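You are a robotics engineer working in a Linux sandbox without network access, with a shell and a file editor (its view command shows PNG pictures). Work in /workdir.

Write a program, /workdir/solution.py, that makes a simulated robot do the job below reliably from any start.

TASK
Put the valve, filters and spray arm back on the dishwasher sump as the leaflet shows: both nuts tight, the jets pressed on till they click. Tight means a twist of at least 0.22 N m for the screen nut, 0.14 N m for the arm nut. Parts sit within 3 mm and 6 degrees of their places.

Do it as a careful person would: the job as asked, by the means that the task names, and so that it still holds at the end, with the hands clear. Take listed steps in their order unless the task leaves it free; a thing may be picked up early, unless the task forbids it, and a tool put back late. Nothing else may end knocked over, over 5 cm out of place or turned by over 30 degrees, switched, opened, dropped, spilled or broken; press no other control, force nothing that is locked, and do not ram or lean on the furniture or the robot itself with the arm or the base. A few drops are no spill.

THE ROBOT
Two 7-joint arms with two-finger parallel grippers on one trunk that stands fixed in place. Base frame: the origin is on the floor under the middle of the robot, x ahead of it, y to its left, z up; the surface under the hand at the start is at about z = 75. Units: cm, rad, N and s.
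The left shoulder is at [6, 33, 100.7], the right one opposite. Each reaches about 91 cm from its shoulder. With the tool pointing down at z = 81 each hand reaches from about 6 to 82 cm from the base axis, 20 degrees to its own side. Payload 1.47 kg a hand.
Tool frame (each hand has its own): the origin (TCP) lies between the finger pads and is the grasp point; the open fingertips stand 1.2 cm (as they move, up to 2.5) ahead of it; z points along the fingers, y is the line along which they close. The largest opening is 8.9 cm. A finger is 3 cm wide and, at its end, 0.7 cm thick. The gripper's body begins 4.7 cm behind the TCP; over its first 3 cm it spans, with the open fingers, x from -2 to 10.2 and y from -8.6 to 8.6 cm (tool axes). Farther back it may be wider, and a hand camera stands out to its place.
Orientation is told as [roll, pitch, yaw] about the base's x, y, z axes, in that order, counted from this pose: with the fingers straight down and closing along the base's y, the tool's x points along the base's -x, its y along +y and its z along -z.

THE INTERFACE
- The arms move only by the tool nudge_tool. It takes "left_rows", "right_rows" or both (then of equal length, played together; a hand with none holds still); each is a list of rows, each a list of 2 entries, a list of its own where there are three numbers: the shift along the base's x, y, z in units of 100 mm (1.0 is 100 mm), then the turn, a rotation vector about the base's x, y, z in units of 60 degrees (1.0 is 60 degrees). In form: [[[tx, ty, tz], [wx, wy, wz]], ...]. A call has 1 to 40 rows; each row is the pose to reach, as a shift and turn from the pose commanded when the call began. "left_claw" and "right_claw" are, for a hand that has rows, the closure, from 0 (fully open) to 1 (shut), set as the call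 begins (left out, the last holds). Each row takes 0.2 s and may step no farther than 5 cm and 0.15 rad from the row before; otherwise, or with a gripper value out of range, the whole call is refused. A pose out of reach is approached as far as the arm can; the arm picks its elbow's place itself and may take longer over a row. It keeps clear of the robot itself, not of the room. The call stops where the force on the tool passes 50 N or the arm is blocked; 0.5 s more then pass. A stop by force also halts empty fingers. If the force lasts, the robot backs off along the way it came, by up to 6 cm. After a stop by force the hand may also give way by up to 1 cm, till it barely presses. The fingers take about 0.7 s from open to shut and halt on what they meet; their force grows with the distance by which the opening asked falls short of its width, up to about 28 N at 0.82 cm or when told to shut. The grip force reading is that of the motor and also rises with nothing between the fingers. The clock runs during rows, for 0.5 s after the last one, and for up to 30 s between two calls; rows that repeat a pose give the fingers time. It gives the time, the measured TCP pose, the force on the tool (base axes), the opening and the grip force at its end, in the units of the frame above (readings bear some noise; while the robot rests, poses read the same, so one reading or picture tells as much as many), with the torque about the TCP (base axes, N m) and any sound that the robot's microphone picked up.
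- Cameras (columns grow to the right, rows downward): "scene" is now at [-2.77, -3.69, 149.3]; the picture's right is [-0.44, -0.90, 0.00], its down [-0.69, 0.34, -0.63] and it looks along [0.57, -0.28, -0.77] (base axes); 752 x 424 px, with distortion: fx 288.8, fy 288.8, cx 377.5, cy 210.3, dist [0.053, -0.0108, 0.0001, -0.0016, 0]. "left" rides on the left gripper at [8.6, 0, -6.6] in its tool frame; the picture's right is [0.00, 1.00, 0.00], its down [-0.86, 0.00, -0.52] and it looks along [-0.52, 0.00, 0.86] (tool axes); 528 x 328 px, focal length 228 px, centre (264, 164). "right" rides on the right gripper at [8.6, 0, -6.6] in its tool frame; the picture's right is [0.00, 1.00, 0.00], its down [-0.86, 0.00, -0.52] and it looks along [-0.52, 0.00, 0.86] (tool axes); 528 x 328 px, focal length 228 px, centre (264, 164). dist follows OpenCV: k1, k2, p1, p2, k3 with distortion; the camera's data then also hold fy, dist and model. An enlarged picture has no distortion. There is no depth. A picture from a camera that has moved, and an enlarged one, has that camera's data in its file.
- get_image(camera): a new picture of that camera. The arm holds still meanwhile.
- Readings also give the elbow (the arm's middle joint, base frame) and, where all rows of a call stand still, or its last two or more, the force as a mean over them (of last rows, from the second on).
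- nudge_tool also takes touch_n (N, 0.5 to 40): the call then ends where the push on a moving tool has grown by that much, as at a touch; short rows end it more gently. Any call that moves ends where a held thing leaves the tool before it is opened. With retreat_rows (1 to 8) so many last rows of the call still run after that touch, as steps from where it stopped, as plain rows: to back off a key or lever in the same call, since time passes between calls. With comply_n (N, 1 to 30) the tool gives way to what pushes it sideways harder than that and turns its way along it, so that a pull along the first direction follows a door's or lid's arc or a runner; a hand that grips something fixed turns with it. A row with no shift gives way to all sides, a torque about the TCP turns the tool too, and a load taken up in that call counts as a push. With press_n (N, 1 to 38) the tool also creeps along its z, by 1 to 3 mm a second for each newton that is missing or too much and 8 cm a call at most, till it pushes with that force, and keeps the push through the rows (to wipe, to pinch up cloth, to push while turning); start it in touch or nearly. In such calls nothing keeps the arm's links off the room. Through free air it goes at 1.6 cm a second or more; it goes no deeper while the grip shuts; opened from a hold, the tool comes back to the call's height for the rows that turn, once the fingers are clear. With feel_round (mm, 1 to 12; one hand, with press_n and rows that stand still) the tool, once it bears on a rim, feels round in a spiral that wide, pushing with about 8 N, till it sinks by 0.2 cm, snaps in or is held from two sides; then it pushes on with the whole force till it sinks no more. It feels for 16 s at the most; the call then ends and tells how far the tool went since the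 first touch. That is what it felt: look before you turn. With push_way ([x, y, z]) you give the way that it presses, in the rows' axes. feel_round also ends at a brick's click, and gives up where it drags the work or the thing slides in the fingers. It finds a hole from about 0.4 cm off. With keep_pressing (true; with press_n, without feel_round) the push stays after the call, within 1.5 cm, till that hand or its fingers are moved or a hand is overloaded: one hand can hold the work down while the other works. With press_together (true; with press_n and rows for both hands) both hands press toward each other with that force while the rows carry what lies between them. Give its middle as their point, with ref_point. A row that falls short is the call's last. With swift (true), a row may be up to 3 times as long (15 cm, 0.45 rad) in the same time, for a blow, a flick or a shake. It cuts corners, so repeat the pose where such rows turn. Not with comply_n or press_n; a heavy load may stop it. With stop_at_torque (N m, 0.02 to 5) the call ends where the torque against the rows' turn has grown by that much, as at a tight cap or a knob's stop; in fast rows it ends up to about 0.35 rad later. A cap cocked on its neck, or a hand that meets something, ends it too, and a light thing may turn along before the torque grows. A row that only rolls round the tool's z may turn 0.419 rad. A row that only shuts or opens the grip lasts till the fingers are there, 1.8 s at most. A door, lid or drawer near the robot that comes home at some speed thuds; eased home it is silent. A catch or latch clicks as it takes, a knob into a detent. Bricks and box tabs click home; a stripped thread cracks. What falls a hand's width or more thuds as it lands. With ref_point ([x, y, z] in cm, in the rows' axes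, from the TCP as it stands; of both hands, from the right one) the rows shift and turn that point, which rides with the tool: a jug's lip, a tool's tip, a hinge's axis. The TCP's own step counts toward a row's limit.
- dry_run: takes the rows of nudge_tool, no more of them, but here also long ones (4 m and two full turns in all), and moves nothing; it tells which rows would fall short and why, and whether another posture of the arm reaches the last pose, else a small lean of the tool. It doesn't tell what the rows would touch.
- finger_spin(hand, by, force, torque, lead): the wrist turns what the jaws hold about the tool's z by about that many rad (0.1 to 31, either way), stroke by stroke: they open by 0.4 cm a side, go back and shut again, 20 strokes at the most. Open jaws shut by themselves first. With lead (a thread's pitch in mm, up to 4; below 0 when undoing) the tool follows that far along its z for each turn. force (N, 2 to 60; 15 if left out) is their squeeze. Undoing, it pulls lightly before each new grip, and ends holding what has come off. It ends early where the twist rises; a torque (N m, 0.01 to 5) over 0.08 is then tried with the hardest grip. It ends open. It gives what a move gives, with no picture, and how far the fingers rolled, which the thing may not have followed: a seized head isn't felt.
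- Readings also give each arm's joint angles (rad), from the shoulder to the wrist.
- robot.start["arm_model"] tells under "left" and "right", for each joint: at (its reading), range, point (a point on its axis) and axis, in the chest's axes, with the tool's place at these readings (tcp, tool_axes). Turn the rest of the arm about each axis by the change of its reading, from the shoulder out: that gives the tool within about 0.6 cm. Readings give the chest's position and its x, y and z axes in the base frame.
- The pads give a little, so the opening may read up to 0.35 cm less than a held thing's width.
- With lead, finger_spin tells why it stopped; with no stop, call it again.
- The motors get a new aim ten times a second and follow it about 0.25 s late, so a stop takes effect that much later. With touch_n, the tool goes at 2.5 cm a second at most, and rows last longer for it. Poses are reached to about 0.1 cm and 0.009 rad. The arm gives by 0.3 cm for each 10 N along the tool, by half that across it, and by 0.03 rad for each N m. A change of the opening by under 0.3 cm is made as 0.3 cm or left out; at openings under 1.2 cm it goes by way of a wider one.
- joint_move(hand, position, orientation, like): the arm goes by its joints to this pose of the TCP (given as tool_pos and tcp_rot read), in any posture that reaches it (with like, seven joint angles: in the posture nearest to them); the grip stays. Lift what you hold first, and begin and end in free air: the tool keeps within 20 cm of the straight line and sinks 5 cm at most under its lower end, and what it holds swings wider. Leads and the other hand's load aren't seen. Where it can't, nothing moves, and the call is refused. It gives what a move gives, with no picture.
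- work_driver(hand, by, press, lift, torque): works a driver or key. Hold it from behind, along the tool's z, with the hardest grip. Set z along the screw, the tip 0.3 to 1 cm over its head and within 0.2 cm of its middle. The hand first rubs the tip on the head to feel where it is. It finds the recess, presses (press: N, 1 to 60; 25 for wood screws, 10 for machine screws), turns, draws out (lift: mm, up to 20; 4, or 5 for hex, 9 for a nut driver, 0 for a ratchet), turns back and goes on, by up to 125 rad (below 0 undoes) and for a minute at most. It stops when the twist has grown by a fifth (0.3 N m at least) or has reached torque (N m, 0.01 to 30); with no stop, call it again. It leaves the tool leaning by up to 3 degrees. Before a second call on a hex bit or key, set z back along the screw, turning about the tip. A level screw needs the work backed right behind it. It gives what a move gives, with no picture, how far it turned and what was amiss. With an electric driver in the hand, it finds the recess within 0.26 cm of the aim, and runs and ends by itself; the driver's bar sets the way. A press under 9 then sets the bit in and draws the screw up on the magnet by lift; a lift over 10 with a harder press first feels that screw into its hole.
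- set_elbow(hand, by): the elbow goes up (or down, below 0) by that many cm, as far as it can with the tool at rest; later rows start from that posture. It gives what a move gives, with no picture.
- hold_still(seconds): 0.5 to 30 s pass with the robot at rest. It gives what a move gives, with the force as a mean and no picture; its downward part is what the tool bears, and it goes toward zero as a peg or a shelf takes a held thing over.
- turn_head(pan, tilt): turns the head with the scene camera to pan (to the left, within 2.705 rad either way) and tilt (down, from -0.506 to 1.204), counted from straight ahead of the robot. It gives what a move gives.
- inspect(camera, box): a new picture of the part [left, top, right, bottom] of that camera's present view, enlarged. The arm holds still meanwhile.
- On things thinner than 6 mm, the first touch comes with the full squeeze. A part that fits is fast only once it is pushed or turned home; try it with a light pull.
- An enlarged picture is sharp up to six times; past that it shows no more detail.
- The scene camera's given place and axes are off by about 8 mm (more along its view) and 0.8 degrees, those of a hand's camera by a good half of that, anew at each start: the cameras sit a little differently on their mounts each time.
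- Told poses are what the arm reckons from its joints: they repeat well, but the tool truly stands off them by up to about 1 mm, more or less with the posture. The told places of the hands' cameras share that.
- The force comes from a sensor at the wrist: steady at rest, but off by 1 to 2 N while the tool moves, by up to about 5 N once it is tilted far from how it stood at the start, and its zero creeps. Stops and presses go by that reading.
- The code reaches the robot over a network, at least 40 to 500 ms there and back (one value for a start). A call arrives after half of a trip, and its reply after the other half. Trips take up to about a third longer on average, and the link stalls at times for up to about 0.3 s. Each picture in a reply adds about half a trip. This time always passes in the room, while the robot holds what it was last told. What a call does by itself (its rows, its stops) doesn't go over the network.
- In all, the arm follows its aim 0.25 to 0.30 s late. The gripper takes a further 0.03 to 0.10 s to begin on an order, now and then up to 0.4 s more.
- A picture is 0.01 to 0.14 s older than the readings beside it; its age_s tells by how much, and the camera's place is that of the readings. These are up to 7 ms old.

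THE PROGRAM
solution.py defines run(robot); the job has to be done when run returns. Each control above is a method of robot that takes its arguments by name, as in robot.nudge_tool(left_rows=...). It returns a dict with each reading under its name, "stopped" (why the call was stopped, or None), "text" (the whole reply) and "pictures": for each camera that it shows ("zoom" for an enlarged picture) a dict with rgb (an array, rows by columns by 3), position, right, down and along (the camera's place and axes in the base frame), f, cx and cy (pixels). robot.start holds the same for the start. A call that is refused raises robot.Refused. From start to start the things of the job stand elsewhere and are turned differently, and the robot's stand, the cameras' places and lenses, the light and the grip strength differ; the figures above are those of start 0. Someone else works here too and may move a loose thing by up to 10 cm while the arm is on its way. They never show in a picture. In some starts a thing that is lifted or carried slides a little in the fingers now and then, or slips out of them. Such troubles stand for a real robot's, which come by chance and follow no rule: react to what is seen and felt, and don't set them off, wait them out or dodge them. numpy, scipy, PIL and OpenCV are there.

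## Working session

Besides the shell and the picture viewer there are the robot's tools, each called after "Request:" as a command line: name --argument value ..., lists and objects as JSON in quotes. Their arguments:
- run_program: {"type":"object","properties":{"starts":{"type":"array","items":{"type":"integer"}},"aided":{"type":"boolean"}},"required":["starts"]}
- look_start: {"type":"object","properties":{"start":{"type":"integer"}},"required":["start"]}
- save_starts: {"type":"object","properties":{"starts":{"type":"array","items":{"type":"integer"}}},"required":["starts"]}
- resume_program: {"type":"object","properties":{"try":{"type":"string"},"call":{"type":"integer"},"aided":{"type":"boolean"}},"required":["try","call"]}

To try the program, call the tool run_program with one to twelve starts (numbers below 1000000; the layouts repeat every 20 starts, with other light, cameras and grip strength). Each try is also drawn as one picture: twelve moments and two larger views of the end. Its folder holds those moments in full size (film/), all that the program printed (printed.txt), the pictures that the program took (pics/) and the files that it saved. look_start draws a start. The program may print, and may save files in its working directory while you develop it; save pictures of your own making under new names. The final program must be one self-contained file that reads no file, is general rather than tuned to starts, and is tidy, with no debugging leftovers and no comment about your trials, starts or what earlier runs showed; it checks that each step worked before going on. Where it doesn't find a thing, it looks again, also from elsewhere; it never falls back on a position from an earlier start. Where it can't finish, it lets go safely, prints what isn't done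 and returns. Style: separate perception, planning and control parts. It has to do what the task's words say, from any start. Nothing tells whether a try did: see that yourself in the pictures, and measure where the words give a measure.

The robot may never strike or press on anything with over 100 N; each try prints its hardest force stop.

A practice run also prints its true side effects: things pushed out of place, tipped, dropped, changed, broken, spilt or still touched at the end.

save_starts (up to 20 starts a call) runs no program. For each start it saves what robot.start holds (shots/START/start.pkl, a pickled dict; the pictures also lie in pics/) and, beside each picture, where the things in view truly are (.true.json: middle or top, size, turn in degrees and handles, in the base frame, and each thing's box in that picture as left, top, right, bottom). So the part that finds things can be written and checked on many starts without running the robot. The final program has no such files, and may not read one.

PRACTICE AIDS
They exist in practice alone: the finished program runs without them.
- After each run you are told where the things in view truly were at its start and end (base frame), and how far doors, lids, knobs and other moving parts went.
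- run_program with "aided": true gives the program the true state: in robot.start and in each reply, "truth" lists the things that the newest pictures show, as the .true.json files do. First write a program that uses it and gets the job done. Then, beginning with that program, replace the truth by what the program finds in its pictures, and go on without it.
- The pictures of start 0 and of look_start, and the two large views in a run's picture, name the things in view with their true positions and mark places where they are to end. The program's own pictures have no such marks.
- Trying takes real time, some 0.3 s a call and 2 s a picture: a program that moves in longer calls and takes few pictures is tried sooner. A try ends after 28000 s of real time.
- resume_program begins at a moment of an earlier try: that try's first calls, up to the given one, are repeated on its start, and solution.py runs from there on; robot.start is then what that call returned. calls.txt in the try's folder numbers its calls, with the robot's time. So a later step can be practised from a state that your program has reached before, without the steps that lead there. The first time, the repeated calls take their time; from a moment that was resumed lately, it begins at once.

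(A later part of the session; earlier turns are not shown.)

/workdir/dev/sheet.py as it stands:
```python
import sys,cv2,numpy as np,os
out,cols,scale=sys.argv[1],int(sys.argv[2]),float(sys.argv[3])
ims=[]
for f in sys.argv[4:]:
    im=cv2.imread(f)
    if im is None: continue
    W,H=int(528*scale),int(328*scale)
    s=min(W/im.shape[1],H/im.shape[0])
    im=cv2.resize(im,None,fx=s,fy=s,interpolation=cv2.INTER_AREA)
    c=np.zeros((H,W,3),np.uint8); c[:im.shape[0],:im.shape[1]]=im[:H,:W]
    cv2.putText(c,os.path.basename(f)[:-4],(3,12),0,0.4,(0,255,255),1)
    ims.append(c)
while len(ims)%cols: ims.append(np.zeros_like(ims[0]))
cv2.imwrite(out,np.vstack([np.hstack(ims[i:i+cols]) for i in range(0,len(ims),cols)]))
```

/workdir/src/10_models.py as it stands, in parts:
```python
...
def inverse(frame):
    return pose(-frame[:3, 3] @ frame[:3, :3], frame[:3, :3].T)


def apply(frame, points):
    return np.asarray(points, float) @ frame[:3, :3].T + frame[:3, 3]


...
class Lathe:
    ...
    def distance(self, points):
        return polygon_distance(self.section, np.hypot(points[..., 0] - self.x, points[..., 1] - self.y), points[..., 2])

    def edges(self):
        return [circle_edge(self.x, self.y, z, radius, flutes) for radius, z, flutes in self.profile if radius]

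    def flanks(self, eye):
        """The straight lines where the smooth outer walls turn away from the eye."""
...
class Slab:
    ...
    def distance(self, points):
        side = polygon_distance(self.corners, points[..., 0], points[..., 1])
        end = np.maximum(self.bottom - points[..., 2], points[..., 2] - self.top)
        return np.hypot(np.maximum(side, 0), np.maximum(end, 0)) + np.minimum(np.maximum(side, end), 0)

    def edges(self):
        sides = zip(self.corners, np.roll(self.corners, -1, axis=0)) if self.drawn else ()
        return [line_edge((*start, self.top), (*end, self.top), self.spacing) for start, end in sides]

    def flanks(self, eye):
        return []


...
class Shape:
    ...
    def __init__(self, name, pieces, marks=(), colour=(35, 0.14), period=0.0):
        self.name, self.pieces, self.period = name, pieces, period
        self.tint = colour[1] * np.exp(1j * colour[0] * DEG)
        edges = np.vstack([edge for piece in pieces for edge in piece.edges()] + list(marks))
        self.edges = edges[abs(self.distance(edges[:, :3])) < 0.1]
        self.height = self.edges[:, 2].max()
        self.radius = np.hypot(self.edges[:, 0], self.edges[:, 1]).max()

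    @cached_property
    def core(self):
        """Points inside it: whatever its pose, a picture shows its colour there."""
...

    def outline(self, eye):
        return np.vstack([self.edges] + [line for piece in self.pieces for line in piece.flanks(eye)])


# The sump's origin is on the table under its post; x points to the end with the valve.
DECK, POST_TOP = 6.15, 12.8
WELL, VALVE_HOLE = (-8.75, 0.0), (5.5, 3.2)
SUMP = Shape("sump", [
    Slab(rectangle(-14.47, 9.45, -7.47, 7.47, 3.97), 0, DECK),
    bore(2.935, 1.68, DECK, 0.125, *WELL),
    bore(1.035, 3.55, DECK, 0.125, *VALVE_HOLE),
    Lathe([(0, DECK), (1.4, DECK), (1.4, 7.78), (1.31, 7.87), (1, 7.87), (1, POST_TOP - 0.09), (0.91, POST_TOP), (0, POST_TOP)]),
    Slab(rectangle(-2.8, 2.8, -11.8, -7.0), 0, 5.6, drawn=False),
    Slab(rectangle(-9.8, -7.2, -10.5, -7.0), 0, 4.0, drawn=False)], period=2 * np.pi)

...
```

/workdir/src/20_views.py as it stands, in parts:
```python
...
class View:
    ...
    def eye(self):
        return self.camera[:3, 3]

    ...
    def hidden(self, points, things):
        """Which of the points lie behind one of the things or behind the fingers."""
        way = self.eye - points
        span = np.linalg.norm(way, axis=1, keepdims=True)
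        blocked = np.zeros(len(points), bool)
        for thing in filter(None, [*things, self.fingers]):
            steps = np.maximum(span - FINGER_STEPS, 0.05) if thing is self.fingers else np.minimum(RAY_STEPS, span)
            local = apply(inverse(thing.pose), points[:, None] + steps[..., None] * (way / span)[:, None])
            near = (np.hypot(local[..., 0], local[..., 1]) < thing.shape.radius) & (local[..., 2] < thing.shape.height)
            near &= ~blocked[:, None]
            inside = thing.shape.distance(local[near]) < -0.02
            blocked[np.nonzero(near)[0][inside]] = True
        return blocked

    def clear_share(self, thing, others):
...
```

```bash
cd /workdir && cut -c1-200 runs/026_start5/log.txt | head -150
```

```text
[0] prepare
[10]      swing -> True [ 56.   -32.01 116.03] [  0.   0. -90.] F [0.  0.  0.5] w 8.88
[28]   search leaflet 0.61 [ 68.54 -51.61  75.  ] tilt 0
[28]   search sump 0.64 [ 64.85 -29.46  75.  ] tilt 0
[84]   search screen 0.78 [ 84.32 -30.33  75.  ] tilt 0
[84]   search spray arm 0.40 [ 66.86 -15.4   75.  ] tilt 0
[84]   search coarse filter 0.51 [ 34.19 -24.47  75.  ] tilt 0
[84]   search screen nut 0.65 [ 38.97 -54.35  75.  ] tilt 0
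[84]   search fine filter 0.68 [ 44.62 -27.72  75.  ] tilt 0
[84]   search ring 0.72 [ 36.61 -36.28  75.  ] tilt 0
[84]   search ring 0.63 [ 23.34 -10.5   75.  ] tilt 0
[84]   search valve 0.74 [ 37.67 -18.43  75.  ] tilt 0
[84]   search jet 0.51 [ 46.04 -19.09  75.  ] tilt 0
[84]   search jet 0.49 [ 40.   -13.14  75.  ] tilt 0
[84]   search arm nut 0.63 [ 50.3  -46.93  75.  ] tilt 0
[84] take valve
[84] pick valve
[119]   fit001 pick valve q 0.78 d [-0.    0.04  0.  ] at [ 37.67 -18.39  75.  ] yaw -165.0 tilt 0.0
[119] close_on
[125]      sink -> 0.07 [ 37.71 -18.37  79.07] [  -0.    0. -165.] F [-0.2  0.3  0.3] w 3.56
[127]      close_on -> None [ 37.64 -18.36  79.06] [  -0.    0. -165.] F [-0.3 -0.1  0.8] w 1.96
[127]   fit002 grip valve q 0.63 d [-0.07 -0.03 -0.06] at [ 37.59 -18.42  74.94] yaw -165.0 tilt 0.0
[127] put_in valve
[127]         truth check valve [ 70.1 -26.8  86.9] -73.0 0
[133]   fit003 grip valve q 0.67 d [-0.23  0.04 -0.19] at [ 70.06 -26.82  85.45] yaw -179.7 tilt 0.2
[133]   fit004 grip valve q 0.67 d [-0.24  0.04 -0.2 ] at [ 70.05 -26.82  85.44] yaw -179.7 tilt 0.2
[133]   fit005 hover sump q 0.64 d [-0.03  0.    0.  ] at [ 64.65 -30.02  75.05] yaw 0.0 tilt 0.0
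[133]         truth check valve [ 70.2 -26.8  83.1] -73.0 0
[138]         truth check valve [ 70.2 -26.8  82.3] -73.0 0
[141]      through [ 70.35 -26.83  85.07] F [-0.7 -0.2  0.6] w 1.96 ['stopped in row 11 (right hand): TOUCH']
[141]      sink -> 1.02 [ 70.35 -26.83  85.07] [ -0.  -0. 180.] F [-0.7 -0.2  0.6] w 1.96
[142]   fit006 grip valve q 0.67 d [ 0.03  0.01 -0.01] at [ 70.21 -26.83  85.69] yaw 179.8 tilt 0.3
[142]   fit007 grip valve q 0.67 d [ 0.03  0.01 -0.01] at [ 70.21 -26.83  85.68] yaw 179.8 tilt 0.4
[142]   fit008 hover sump q 0.63 d [-0.03  0.01  0.  ] at [ 64.65 -30.01  75.05] yaw 0.0 tilt 0.0
[150]      through [ 70.31 -26.82  85.05] F [-1.   0.   0.5] w 1.96 ['stopped in row 12 (right hand): TOUCH']
[150]      sink -> 0.97 [ 70.31 -26.82  85.05] [  -1.    0. -180.] F [-1.   0.   0.5] w 1.96
[152]   fit009 grip valve q 0.68 d [ 0.02 -0.05 -0.02] at [ 70.19 -26.87  85.67] yaw 179.8 tilt 0.4
[152]   fit010 grip valve q 0.68 d [ 0.01 -0.04 -0.03] at [ 70.18 -26.87  85.66] yaw 179.8 tilt 0.5
[152]   fit011 hover sump q 0.62 d [-0. -0.  0.] at [ 64.68 -30.02  75.05] yaw 0.0 tilt 0.0
[157]         truth check valve [ 70.4 -26.8  82.5] -73.0 1
[160]      through [ 70.58 -26.79  85.27] F [-0.2 -0.3  1. ] w 1.96 ['stopped in row 11 (right hand): TOUCH']
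[160]      sink -> 1.18 [ 70.58 -26.79  85.27] [  0.  -0. 180.] F [-0.2 -0.3  1. ] w 1.96
[161]   fit012 grip valve q 0.64 d [-0.01  0.03 -0.  ] at [ 70.07 -26.73  85.63] yaw -179.8 tilt 0.5
[161]   fit013 grip valve q 0.64 d [-0.01  0.03  0.  ] at [ 70.07 -26.73  85.63] yaw -179.8 tilt 0.5
[161]   fit014 hover sump q 0.61 d [-0.03  0.01  0.  ] at [ 64.66 -30.01  75.05] yaw 0.0 tilt 0.0
[169]      through [ 70.35 -26.64  85.15] F [-1.5 -0.6  0.6] w 1.96 ['stopped in row 11 (right hand): TOUCH']
[169]      sink -> 1.07 [ 70.35 -26.64  85.15] [   0.   -0. -180.] F [-1.5 -0.6  0.6] w 1.96
[169]         truth check valve [ 70.3 -26.8  87.1] -73.0 0
[171]   fit015 grip valve q 0.66 d [-0.02 -0.    0.02] at [ 70.23 -26.84  85.68] yaw -179.7 tilt 0.1
[171]   fit016 grip valve q 0.66 d [-0.02 -0.    0.01] at [ 70.23 -26.84  85.68] yaw -179.7 tilt 0.1
[171]   fit017 hover sump q 0.63 d [-0.05 -0.01  0.  ] at [ 64.63 -30.03  75.05] yaw 0.0 tilt 0.0
[177]      through [ 70.3  -26.78  85.02] F [-1.2 -0.6  0.6] w 1.93 ['stopped in row 12 (right hand): TOUCH']
[177]      sink -> 0.95 [ 70.3  -26.78  85.02] [ -0.   0. 180.] F [-1.2 -0.6  0.6] w 1.93
[179]   fit018 grip valve q 0.73 d [0.02 0.   0.02] at [ 70.21 -26.75  85.71] yaw -179.7 tilt 0.4
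[179]   fit019 grip valve q 0.73 d [0.02 0.   0.02] at [ 70.21 -26.75  85.71] yaw -179.7 tilt 0.4
[179]   fit020 hover sump q 0.57 d [-0.02  0.    0.  ] at [ 64.66 -30.02  75.05] yaw 0.0 tilt 0.0
[183]         truth check valve [ 70.  -26.8  81.3] -78.0 0
[186]      sink -> 0.03 [ 70.21 -26.8   84.1 ] [  -1.    0. -180.] F [-0.3 -0.3  0.4] w 1.93
[186]         truth check valve [ 70.  -26.8  79.9] -80.0 0
[190]   fit021 confirm valve q 0.76 d [-0.07 -0.07 -0.08] at [ 70.11 -26.89  78.52] yaw -179.7 tilt 0.0
[190] take screen
[190] pick screen
[194]   fit022 pick screen q 0.63 d [-0.04  0.04  0.  ] at [ 84.28 -30.29  75.  ] yaw 96.3 tilt 0.0
[194] close_on
[201]      sink -> 0.01 [ 83.34 -24.26  78.33] [   0.   15. -174.] F [-0.2 -0.2  0.1] w 2.83
[203]      close_on -> None [ 83.34 -24.28  78.33] [   0.   15. -174.] F [-0.8 -0.2  0.3] w 1.2
[203]   fit023 grip screen q 0.66 d [ 0.02 -0.01  0.01] at [ 84.3  -30.3   75.01] yaw 96.2 tilt 0.0
[203] put_in screen
[203]         truth filter screen [ 64.5 -32.6  93.2] -90.0 0
[208]   fit024 grip screen q 0.42 d [-0.03  0.01 -0.07] at [ 64.64 -30.03  92.23] yaw 89.8 tilt 0.7
[208]   fit025 grip screen q 0.31 d [-1.01  0.04 -0.4 ] at [ 63.66 -29.99  91.9 ] yaw 90.1 tilt 4.2
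[208]   fit026 hover sump q 0.12 d [0.09 0.02 0.  ] at [ 64.77 -30.    75.05] yaw 0.0 tilt 0.0
[208]         truth filter screen [ 64.5 -32.6  89.3] -90.0 0
[213]         truth filter screen [ 64.6 -32.5  83.4] -89.0 1
[222]         truth filter screen [ 64.6 -32.5  83.1] -89.0 1
[224]      sink -> 0.0 [ 64.33 -23.96  85.5 ] [   0.   16. -180.] F [-0.1  0.4 -1.4] w 1.2
[224]         truth filter screen [ 64.6 -32.5  82.1] -89.0 0
[227]   fit027 confirm screen q 0.50 d [0.   0.04 0.09] at [ 64.68 -29.99  81.24] yaw 90.9 tilt 0.0
[227] turn_to screen
[230]   fit028 measure_turn sump q 0.51 d [ 0.06 -0.01  0.  ] at [ 64.75 -30.03  75.05] yaw 0.0 tilt 0.0
[230]   fit029 measure_turn screen q 0.49 d [-0.01  0.06  0.  ] at [ 64.67 -29.96  81.15] yaw 90.8 tilt 0.0
[237] close_on
[242]      sink -> -0.05 [ 64.57 -23.99  83.96] [ -0.  -0. -89.] F [-0.4  0.   0.2] w 5.91
[244]      close_on -> None [ 64.56 -23.96  83.97] [ -0.  -0. -89.] F [-0.7  0.1  0.3] w 4.4
[244]         truth filter screen [ 62.1 -30.   82.2] 180.0 0
[256]   fit030 measure_turn sump q 0.51 d [ 0.07 -0.01  0.  ] at [ 64.75 -30.03  75.05] yaw -0.0 tilt 0.0
[256]   fit031 measure_turn screen q 0.60 d [0.1  0.04 0.  ] at [ 64.78 -29.98  81.15] yaw -0.1 tilt 0.0
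[256] take screen nut
[256] pick screen nut
[263]   fit032 pick screen nut q 0.79 d [0.02 0.08 0.  ] at [ 38.99 -54.27  75.  ] yaw 8.7 tilt 0.0
[263] close_on
[268]      sink -> 0.0 [ 38.96 -54.25  77.87] [  -0.    0. -150.] F [-0.3  0.5  0. ] w 6.52
[270]      close_on -> None [ 38.96 -54.25  77.9 ] [  -0.    0. -150.] F [-0.5  0.5  0. ] w 4.96
[270]   fit033 grip screen nut q 0.71 d [0.05 0.   0.08] at [ 39.05 -54.26  75.08] yaw 8.3 tilt 0.0
[270] put_in screen nut
[270]         truth screen nut [ 64.6 -29.9  93.2] 0.0 0
[277]   fit034 grip screen nut q 0.69 d [-0.06  0.02 -0.  ] at [ 64.68 -29.97  92.29] yaw -15.0 tilt 1.6
[277]   fit035 grip screen nut q 0.68 d [-0.06  0.02 -0.01] at [ 64.67 -29.97  92.28] yaw -15.0 tilt 1.8
[277]   fit036 hover sump q 0.46 d [ 0.03 -0.    0.  ] at [ 64.71 -30.02  75.05] yaw 0.0 tilt 0.0
[277]         truth screen nut [ 64.6 -30.   89.3] 0.0 1
[282]         truth screen nut [ 64.6 -30.   83.6] 0.0 1
[291]         truth screen nut [ 64.5 -30.   83. ] -1.0 0
[292]      sink -> 0.05 [ 64.62 -30.    85.01] [  -0.    2. -173.] F [-3.2  0.2  2.4] w 4.96
[296]   fit037 confirm screen nut q 0.57 d [ 0.   -0.01 -0.01] at [ 64.68 -30.03  82.06] yaw -15.9 tilt 0.0
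[296] tighten screen nut
[302] close_on
[306]      sink -> -0.01 [ 64.69 -30.02  84.93] [-0.  0. 90.] F [-0.4  0.2  0.1] w 6.55
[308]      close_on -> None [ 64.56 -29.99  84.98] [ 0.  0. 90.] F [-3.3  0.   2. ] w 5.01
[310]      yield_sideways -> None [ 64.55 -29.99  84.98] [-0.  0. 90.] F [-0.2  0.1  1.1] w 5.01
[316] close_on
[319]      sink -> -0.03 [ 64.55 -30.09  84.91] [   0.    1. -180.] F [-0.3  0.   0.3] w 6.61
[321]      close_on -> None [ 64.55 -30.02  84.98] [  -0.    1. -180.] F [1.6 1.8 0.2] w 5.01
[325]      yield_sideways -> None [ 64.55 -30.02  84.98] [ -0.   1. 180.] F [ 0.4 -2.5  0.2] w 5.01
[354]      <genexpr> [ 64.53 -30.01  84.82] F [-0.3  0.  -0.1] w 7.39 ['fingers rolled: 6.283', 'strokes: 4']
[354]         truth screen nut [ 64.5 -30.   82.6] -1.0 0
[374]      <genexpr> [ 64.54 -29.96  84.67] F [-0.4  0.   0.4] w 7.39 ['fingers rolled: 6.283', 'strokes: 3']
[402]      <genexpr> [ 64.52 -29.97  84.57] F [-0.3  0.   0.6] w 7.39 ['fingers rolled: 6.283', 'strokes: 3']
[424]      <genexpr> [ 64.52 -29.93  84.63] F [-0.1 -0.1  0.2] w 7.39 ['fingers rolled: 0.017', 'strokes: 2', 'stopped: the twist at the wrist rose to the torque asked for']
[429]      swing -> True [ 64.73 -30.06  96.07] [ -0.  10. 180.] F [0.1 0.  0.4] w 6.61
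[431]   fit038 tighten screen nut q 0.57 d [-0.02  0.04  0.  ] at [ 64.66 -29.98  81.47] yaw -21.1 tilt 0.0
[431] take fine filter
[431] pick fine filter
[436]   fit039 pick fine filter q 0.69 d [-0.04 -0.01  0.  ] at [ 44.58 -27.73  75.  ] yaw 180.0 tilt 0.0
[436] close_on
[443]      sink -> -0.02 [ 44.53 -27.76  81.7 ] [   0.   -0. -180.] F [-0.2  0.   0.4] w 7.39
[445]      close_on -> None [ 44.53 -27.77  81.71] [   0.   -0. -180.] F [-0.6  0.   0.4] w 5.71
[445]   fit040 grip fine filter q 0.69 d [ 0.02 -0.07  0.03] at [ 44.6  -27.8   75.03] yaw 180.0 tilt 0.0
[445] put_in fine filter
[445]         truth fine filter [ 46.3 -33.2  77.8] 103.0 0
[448]      through [ 48.27 -28.51  90.16] F [-0.3  0.   0. ] w 0.0 ['stopped in row 6 (right hand): the held thing left the tool']
[448] !! SETBACK the fine filter slipped out of the fingers
[448] take fine filter
[453]   search fine filter 0.63 [ 46.51 -33.22  75.  ] tilt 0
[453] pick fine filter
[458]   fit041 pick fine filter q 0.66 d [-0.01 -0.    0.  ] at [ 46.5  -33.23  75.  ] yaw 180.0 tilt 0.0
[458] close_on
[465]      sink -> -0.03 [ 46.51 -33.22  81.69] [  0.   0. 180.] F [0.1 0.4 0.4] w 7.39
[467]      close_on -> None [ 46.51 -33.23  81.73] [  0.   0. 180.] F [0.4 0.2 0.5] w 5.63
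[467]   fit042 grip fine filter q 0.68 d [ 0.04 -0.02  0.04] at [ 46.54 -33.25  75.04] yaw 180.0 tilt 0.0
[467] put_in fine filter
[467]         truth fine filter [ 46.5 -34.8  77.8] 105.0 0
[470]      through [ 48.1  -32.59  90.41] F [0.2 0.  0.1] w 0.0 ['stopped in row 5 (right hand): the held thing left the tool']
[470] !! SETBACK the fine filter slipped out of the fingers
[470] take fine filter
[475]   search fine filter 0.63 [ 46.66 -34.91  75.  ] tilt 0
[475] pick fine filter
[480]   fit043 pick fine filter q 0.66 d [-0.01  0.06  0.  ] at [ 46.65 -34.85  75.  ] yaw 180.0 tilt 0.0
[480] close_on
[486]      sink -> 0.02 [ 46.73 -34.88  81.74] [   0.    0. -180.] F [0.  0.2 0.7] w 7.36
[488]      close_on -> None [ 46.71 -34.88  81.72] [   0.    0. -180.] F [-0.1  0.1  0.7] w 5.6
```

View /workdir/start0/pics/000_scene.png

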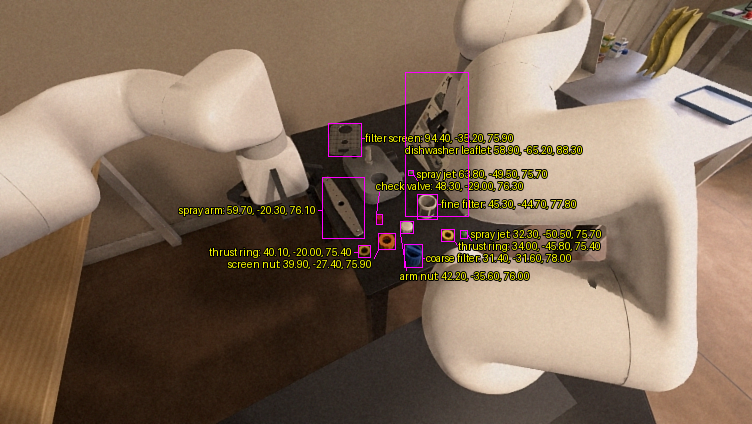

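```bash
cd /workdir && cut -c1-200 runs/026_start5/log.txt | sed -n 150,200p; echo ----; cut -c1-200 runs/026_start1/log.txt | sed -n 14,70p
```

```text
[488]      close_on -> None [ 46.71 -34.88  81.72] [   0.    0. -180.] F [-0.1  0.1  0.7] w 5.6
[488]   fit044 grip fine filter q 0.67 d [-0.   -0.04  0.05] at [ 46.65 -34.89  75.05] yaw 180.0 tilt 0.0
[488] put_in fine filter
[488]         truth fine filter [ 55.8 -29.9  88.8] 105.0 0
[492]   fit045 grip fine filter q 0.69 d [ 0.1  -0.02  0.04] at [ 56.02 -29.97  86.  ] yaw 180.0 tilt 0.3
[492]   fit046 grip fine filter q 0.69 d [ 0.11 -0.02  0.04] at [ 56.02 -29.97  86.  ] yaw 180.0 tilt 0.3
[492]   fit047 hover screen q 0.53 d [0.07 0.03 0.  ] at [ 64.75 -30.    81.15] yaw -0.0 tilt 0.0
[492]         truth fine filter [ 55.8 -29.9  84.9] 105.0 0
[497]         truth fine filter [ 55.9 -30.   79.9] 105.0 0
[505]      sink -> -0.02 [ 56.14 -29.95  83.78] [   0.   -0. -180.] F [-0.2 -0.3  0.2] w 5.6
[505]         truth fine filter [ 55.7 -30.   79.4] 106.0 0
[509]   fit048 confirm fine filter q 0.53 d [-0.01 -0.   -0.01] at [ 55.92 -30.02  76.64] yaw 180.0 tilt 0.0
[509] take coarse filter
[509] pick coarse filter
[514]   fit049 pick coarse filter q 0.72 d [-0.12  0.06  0.  ] at [ 34.07 -24.4   75.  ] yaw -18.8 tilt 0.0
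[514] close_on
[521]      sink -> -0.12 [ 34.05 -24.44  82.41] [  0.  -0. 161.] F [0.  0.3 0.6] w 2.41
[523]      close_on -> None [ 34.05 -24.43  82.42] [  0.  -0. 161.] F [0.1 0.1 0.7] w 0.81
[523]   fit050 grip coarse filter q 0.69 d [ 0.04 -0.01  0.04] at [ 34.11 -24.42  75.04] yaw -19.3 tilt 0.0
[523] put_in coarse filter
[523] !! SETBACK the hand has no room to put in the coarse filter
[523] take coarse filter
[523] put_in coarse filter
[523] !! SETBACK the hand has no room to put in the coarse filter
[523] take coarse filter
[523] put_in coarse filter
[523] !! SETBACK the hand has no room to put in the coarse filter
[523] take coarse filter
[523] put_in coarse filter
[523] !! SETBACK the hand has no room to put in the coarse filter
[523] take coarse filter
[523] put_in coarse filter
[523] !! SETBACK the hand has no room to put in the coarse filter
[523] take coarse filter
[523] put_in coarse filter
[523] !! SETBACK the hand has no room to put in the coarse filter
[523] take coarse filter
[523] put_in coarse filter
[523] !! SETBACK the hand has no room to put in the coarse filter
[523] take coarse filter
[523] put_in coarse filter
[523] !! SETBACK the hand has no room to put in the coarse filter
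[523]         truth coarse filter [ 34.  -24.4 102.6] 161.0 0
[527] end
----
[80]   search jet 0.48 [47.71 -8.03 75.  ] tilt 0
[80]   search arm nut 0.61 [ 34.27 -10.74  75.  ] tilt 0
[80] take valve
[80] pick valve
[115]   fit001 pick valve q 0.76 d [0.03 0.01 0.  ] at [ 40.18 -16.29  75.  ] yaw 180.0 tilt 0.0
[115] close_on
[121]      sink -> 0.02 [ 40.15 -16.27  79.02] [  -0.   -0. -180.] F [0.1 0.  0.5] w 3.55
[122]      close_on -> None [ 40.16 -16.26  79.06] [  -0.    0. -180.] F [0.1 0.1 1.1] w 1.96
[122]   fit002 grip valve q 0.67 d [-0.06  0.06 -0.13] at [ 40.13 -16.23  74.87] yaw 180.0 tilt 0.0
[122] put_in valve
[122]         truth check valve [ 75.  -21.8  86.9] 35.0 0
[127]   fit003 grip valve q 0.67 d [-0.21  0.02 -0.23] at [ 74.85 -21.8   85.42] yaw -179.9 tilt 0.4
[127]   fit004 grip valve q 0.67 d [-0.22  0.02 -0.24] at [ 74.84 -21.8   85.41] yaw -179.9 tilt 0.4
[127]   fit005 hover sump q 0.68 d [-0.04 -0.    0.  ] at [ 69.5  -25.02  74.97] yaw 0.1 tilt 0.0
[127]         truth check valve [ 74.9 -21.8  83. ] 35.0 0
[132]         truth check valve [ 74.9 -21.8  81.1] 35.0 1
[135]      sink -> 0.01 [ 74.96 -21.88  83.91] [  -0.   -0. -180.] F [0.4 0.3 0.6] w 1.96
[135]         truth check valve [ 74.9 -21.8  79.9] 35.0 0
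[139]   fit006 confirm valve q 0.69 d [-0.02 -0.02  0.09] at [ 75.01 -21.82  78.69] yaw -179.9 tilt 0.0
[139] take screen
[139] pick screen
[143]   fit007 pick screen q 0.65 d [0.01 0.06 0.  ] at [ 90.58 -29.16  75.  ] yaw -172.4 tilt 0.0
[143] close_on
[149]      sink -> 0.04 [ 84.36 -30.02  78.23] [   0.   15. -173.] F [0.3 0.3 0.5] w 5.96
[151]      close_on -> None [ 84.36 -30.03  78.15] [   0.   15. -173.] F [0.  0.4 0.4] w 4.39
[151]   fit008 grip screen q 0.63 d [ 0.01 -0.03 -0.05] at [ 90.6  -29.18  74.95] yaw -172.3 tilt 0.0
[151] put_in screen
[151]         truth filter screen [ 72.  -24.9  93.2] 0.0 0
[156]   fit009 grip screen q 0.51 d [-0.04 -0.01 -0.09] at [ 69.5  -24.96  92.2 ] yaw -179.5 tilt 0.4
[156]   fit010 grip screen q 0.30 d [-0.38 -0.46 -0.82] at [ 69.16 -25.4   91.47] yaw 177.0 tilt 3.6
[156]   fit011 hover sump q 0.29 d [0.08 0.1  0.  ] at [ 69.63 -24.91  74.97] yaw 0.1 tilt 0.0
[156]         truth filter screen [ 72.1 -24.9  89.3] 0.0 0
[160]         truth filter screen [ 72.2 -24.8  84. ] 0.0 2
[170]      sink -> 0.34 [ 63.34 -24.8   85.6 ] [ -0.  16. 179.] F [-1.7  0.8  4.4] w 4.39
[170]         truth filter screen [ 72.  -25.1  93.5] -1.0 4
[172]   fit012 grip screen q 0.26 d [-0.15 -0.52 -0.38] at [ 69.36 -25.56  91.55] yaw 176.1 tilt 1.1
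[172]   fit013 grip screen q 0.27 d [-0.15 -0.41 -1.71] at [ 69.36 -25.45  90.21] yaw 177.2 tilt 1.1
[172]         truth filter screen [ 72.1 -24.5  95.6] 2.0 5
[175]   fit014 grip screen q 0.32 d [-0.59 -0.03  0.45] at [ 69.01 -25.04  92.72] yaw -179.6 tilt 1.0
[175]   fit015 grip screen q 0.35 d [-0.73 -0.05  0.42] at [ 68.87 -25.06  92.69] yaw -178.8 tilt 2.7
[175]         truth filter screen [ 72.9 -24.5  95. ] 1.0 2
[177]   fit016 grip screen q 0.34 d [-0.04  0.03 -0.06] at [ 69.51 -25.05  92.32] yaw -179.7 tilt 0.5
[177]   fit017 grip screen q 0.34 d [-0.05  0.03 -0.07] at [ 69.5  -25.05  92.32] yaw -179.7 tilt 0.5
[177]   fit018 hover sump q 0.43 d [0.05 0.03 0.  ] at [ 69.59 -24.98  74.97] yaw 0.1 tilt 0.0
[177]         truth filter screen [ 73.  -24.6  91.1] 1.0 2
[182]         truth filter screen [ 72.4 -24.5  90.5] 1.0 23
[188]      through [ 64.42 -24.65  89.14] F [0.2 0.4 0.7] w 4.39 ['stopped in row 30 (right hand): TOUCH']
[188]      sink -> 2.47 [ 64.42 -24.65  89.14] [  -0.   13. -179.] F [0.2 0.4 0.7] w 4.39
[188]         truth filter screen [ 72.3 -24.6  98. ] 1.0 23
[190]   fit019 grip screen q 0.15 d [ 0.45 -0.32 -0.17] at [ 69.93 -25.41  92.06] yaw 177.5 tilt 0.4
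[190]   fit020 grip screen q 0.27 d [0.07 0.06 2.79] at [ 69.55 -25.03  95.01] yaw -179.1 tilt 22.5
[190]         truth filter screen [ 73.2 -24.6  94. ] 0.0 0
[193]   fit021 grip screen q 0.38 d [-0.34 -0.02 -0.27] at [ 69.2  -24.99  91.99] yaw 179.1 tilt 1.2
[193]   fit022 grip screen q 0.40 d [-0.62 -0.06 -0.33] at [ 68.93 -25.02  91.93] yaw 179.7 tilt 0.1
[193]         truth filter screen [ 73.8 -24.6  94.3] 0.0 0
[195]   fit023 grip screen q 0.38 d [-0.03  0.06 -0.06] at [ 69.51 -24.96  92.29] yaw -179.6 tilt 0.2
[195]   fit024 grip screen q 0.31 d [-0.18 -0.01 -0.11] at [ 69.35 -25.03  92.24] yaw 179.6 tilt 0.8
```

```bash
cd /workdir && python3 dev/sheet.py pics/a.png 3 1 runs/026_start5/ov/023.jpg runs/026_start5/ov/024.jpg runs/026_start5/ov/026.jpg runs/026_start1/ov/008.jpg runs/026_start1/ov/009.jpg runs/026_start1/ov/011.jpg
```

```text
(no output)
```

View /workdir/pics/a.png

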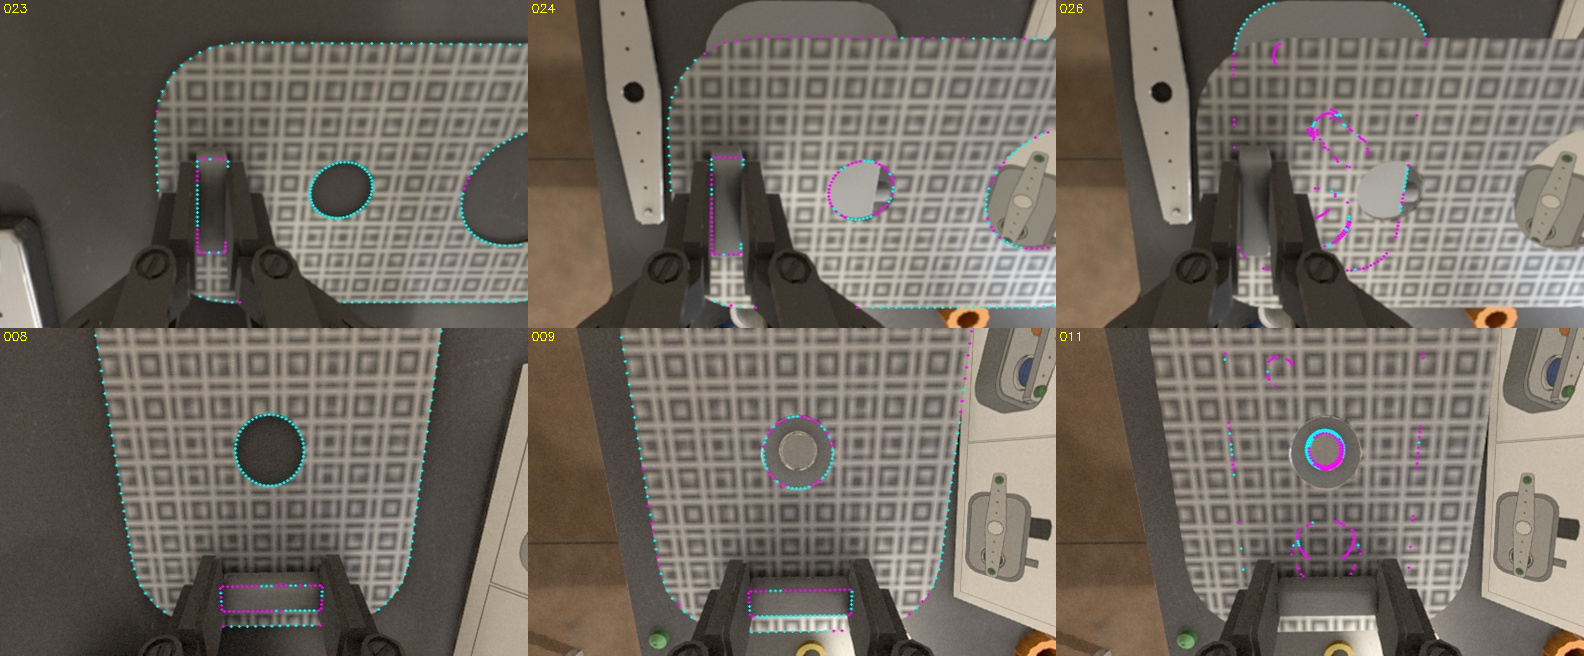

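```bash
cd /workdir && cp -r src src_026 && python3 - <<'EOF'
import re
def sub(path, old, new, count=1):
    s=open(path).read(); assert s.count(old)>=1, (path, old[:60]); open(path,'w').write(s.replace(old,new,count))
# --- occlusion
sub('src/10_models.py','''        self.radius = np.hypot(self.edges[:, 0], self.edges[:, 1]).max()
''','''        self.radius = np.hypot(self.edges[:, 0], self.edges[:, 1]).max()
        self.bounds = np.array([(-self.radius, -self.radius, min(0, self.edges[:, 2].min() - 0.6)),
                                (self.radius, self.radius, self.height)])
''')
sub('src/10_models.py','''    def outline(self, eye):
        return np.vstack([self.edges] + [line for piece in self.pieces for line in piece.flanks(eye)])
''','''    def outline(self, eye):
        return np.vstack([self.edges] + [line for piece in self.pieces for line in piece.flanks(eye)])

    def blocks(self, points, eye):
        """Which of the points it hides from the eye."""
        span = np.linalg.norm(eye - points, axis=1)
        ways = (eye - points) / span[:, None]
        walls = (self.bounds[:, None] - points) / (ways + 1e-9)
        enter, leave = np.maximum(walls.min(0).max(1), 0.05), np.minimum(walls.max(0).min(1), span)
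        crossing = enter < leave
        steps = enter[crossing, None] + (leave - enter)[crossing, None] * np.linspace(0, 1, 40) ** 1.5
        crossing[crossing] = (self.distance(points[crossing, None] + steps[..., None] * ways[crossing, None]) < -0.02).any(1)
        return crossing
''')
s=open('src/20_views.py').read()
a=s.index("        way = self.eye - points\n"); b=s.index("        return blocked\n")
s=s[:a]+'''        blocked = np.zeros(len(points), bool)
        for thing in filter(None, [*things, self.fingers]):
            frame = inverse(thing.pose)
            blocked[~blocked] = thing.shape.blocks(apply(frame, points[~blocked]), apply(frame, self.eye))
'''+s[b:]
s=re.sub(r"RAY_STEPS = .*\nFINGER_STEPS = .*\n","",s)
open('src/20_views.py','w').write(s)
EOF
cat dev/s3.py | head -40; cat dev/p2.py | head -40
```

```text
exec(open('/workdir/dev/geo.py').read())
SEEN=0.0
out={}
for s in map(int,sys.argv[1:]):
    D=data2(s); T=true_all(D['truth']); found=[]; line=f'{s:2d}'; t0=time.time()
    vs=[mkview(D['pics'][f'sv{k}']) for k in range(5)]
    for sh in [LEAFLET,SUMP,SCREEN,SPRAY_ARM,COARSE_FILTER,SCREEN_NUT,FINE_FILTER,RING,RING,VALVE,JET,JET,ARM_NUT]:
        if sh is SCREEN:
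            cur=found[-1]; cv=[mkview(D['pics'][f'c{i}']) for i in range(5)]; t1=time.time()
            for play in ([1,1,.6,0,0,.04],[.2,.2,.2,.01,.01,.01]):
                si=[(v,fit(cur,[v],play)) for v in cv]
                corr,cur,worst=calibrate(si)
                for v in cv+vs: v.camera=v.told@corr
            found[-1]=cur; out[s]=(corr,cur.pose)
        t1=time.time(); f=search(sh,vs,found)
        if f is None: line+=f' | {sh.name[:3]} NONE'; continue
        e,a=err(f,T); found.append(f); line+=f' | {sh.name[:3]} {f.quality:.2f}'+(f' {e:.1f}' if e>.4 else '')+(f' {a:.0f}d' if abs(a)>3 else '')+('!!!' if e>1.6 else '')
    line+=f' {time.time()-t0:.0f}s\n    false:'
    for sh in [SPRAY_ARM,COARSE_FILTER,SCREEN_NUT,FINE_FILTER,RING,VALVE,JET,ARM_NUT]:
        f=search(sh,vs,found)
        if f is not None: line+=f' {sh.name[:3]} {f.quality:.2f}'+(f' {f.place[:2].round()}' if f.quality>.2 else '')
    print(line,flush=True)
pickle.dump(out,open(f'/tmp/cal_{sys.argv[1]}.pkl','wb'))
exec(open('/workdir/dev/lib.py').read())
for s in map(int,sys.argv[1:]):
    st=pickle.load(open(f'/workdir/shots/{s}/start.pkl','rb'))
    J=Job.__new__(Job); J.scene=sc=Scene(); A=ArmModel(st); J.planner=P=Planner(A,sc)
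    for t in true_all(data2(s)['truth']): sc.add(t)
    line=f'{s:2d}'; t0=time.time()
    for step in STEPS:
        part=sc.loose(step.shape); seat=None
        if step.shape is JET: arm=sc.one(SPRAY_ARM); sc.move(arm,level(*arm.place,0 if step.spot[0]<0 else np.pi))
        if step.shape is SPRAY_ARM and not next(P.grasps(part,leans=[0.]),None):
            r=P.making_room(part)
            if r: line+=f' | drag w{r[0].width} {(tool_angles(r[0].tool)/DEG).round()[1:]} {r[1][:2].round(1)}'; part.pose=shifted(part.pose,r[1])
        for g in P.grasps(part):
            if not part.shape.period: part.pose=level(*part.place,tool_angles(g.tool)[2])
            seat=J.choose_seat(step,part,g.tool,g.opening)
            if seat is not None: break
        if seat is None: line+=f' | {step.name} NONE {part.place.round()}'; seat=J.seats(step,part,0)[0]
        else:
            a=tool_angles(g.tool)/DEG; room=P.room(g.tool,g.opening,[part],False); ty=tool_angles(seat@inverse(part.pose)@g.tool)[2]/DEG%360
            if abs(a[1])>1 or room<1.5 or step.shape is SCREEN or g.opening-g.width<1 or abs(ty-(270 if step.shape is JET else 180))>16: line+=f' | {step.name} yaw {a[2]%360:.0f} lean {a[1]:.0f} room {room:.1f} w {g.width} play {g.opening-g.width:.1f} seat {yaw_of(seat)/DEG:.0f} tool {ty:.0f}'
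        part.pose=level(*seat[:2,3],75+step.seat,yaw_of(seat)); sc.carriers[part]=sc.one(step.guide)
        if step.shape is SCREEN:
            while abs(yaw_of(part.pose))>.01:
                r=P.turning(part,-yaw_of(part.pose))
                if r is None: line+=' TURN NONE'; part.pose=level(*part.place); break
                line+=f' t{r[1]/DEG:.0f}(w{r[0].width})'; part.pose=turned(part.pose,UP*r[1],part.place)
    print(line,round(time.time()-t0),flush=True)
```

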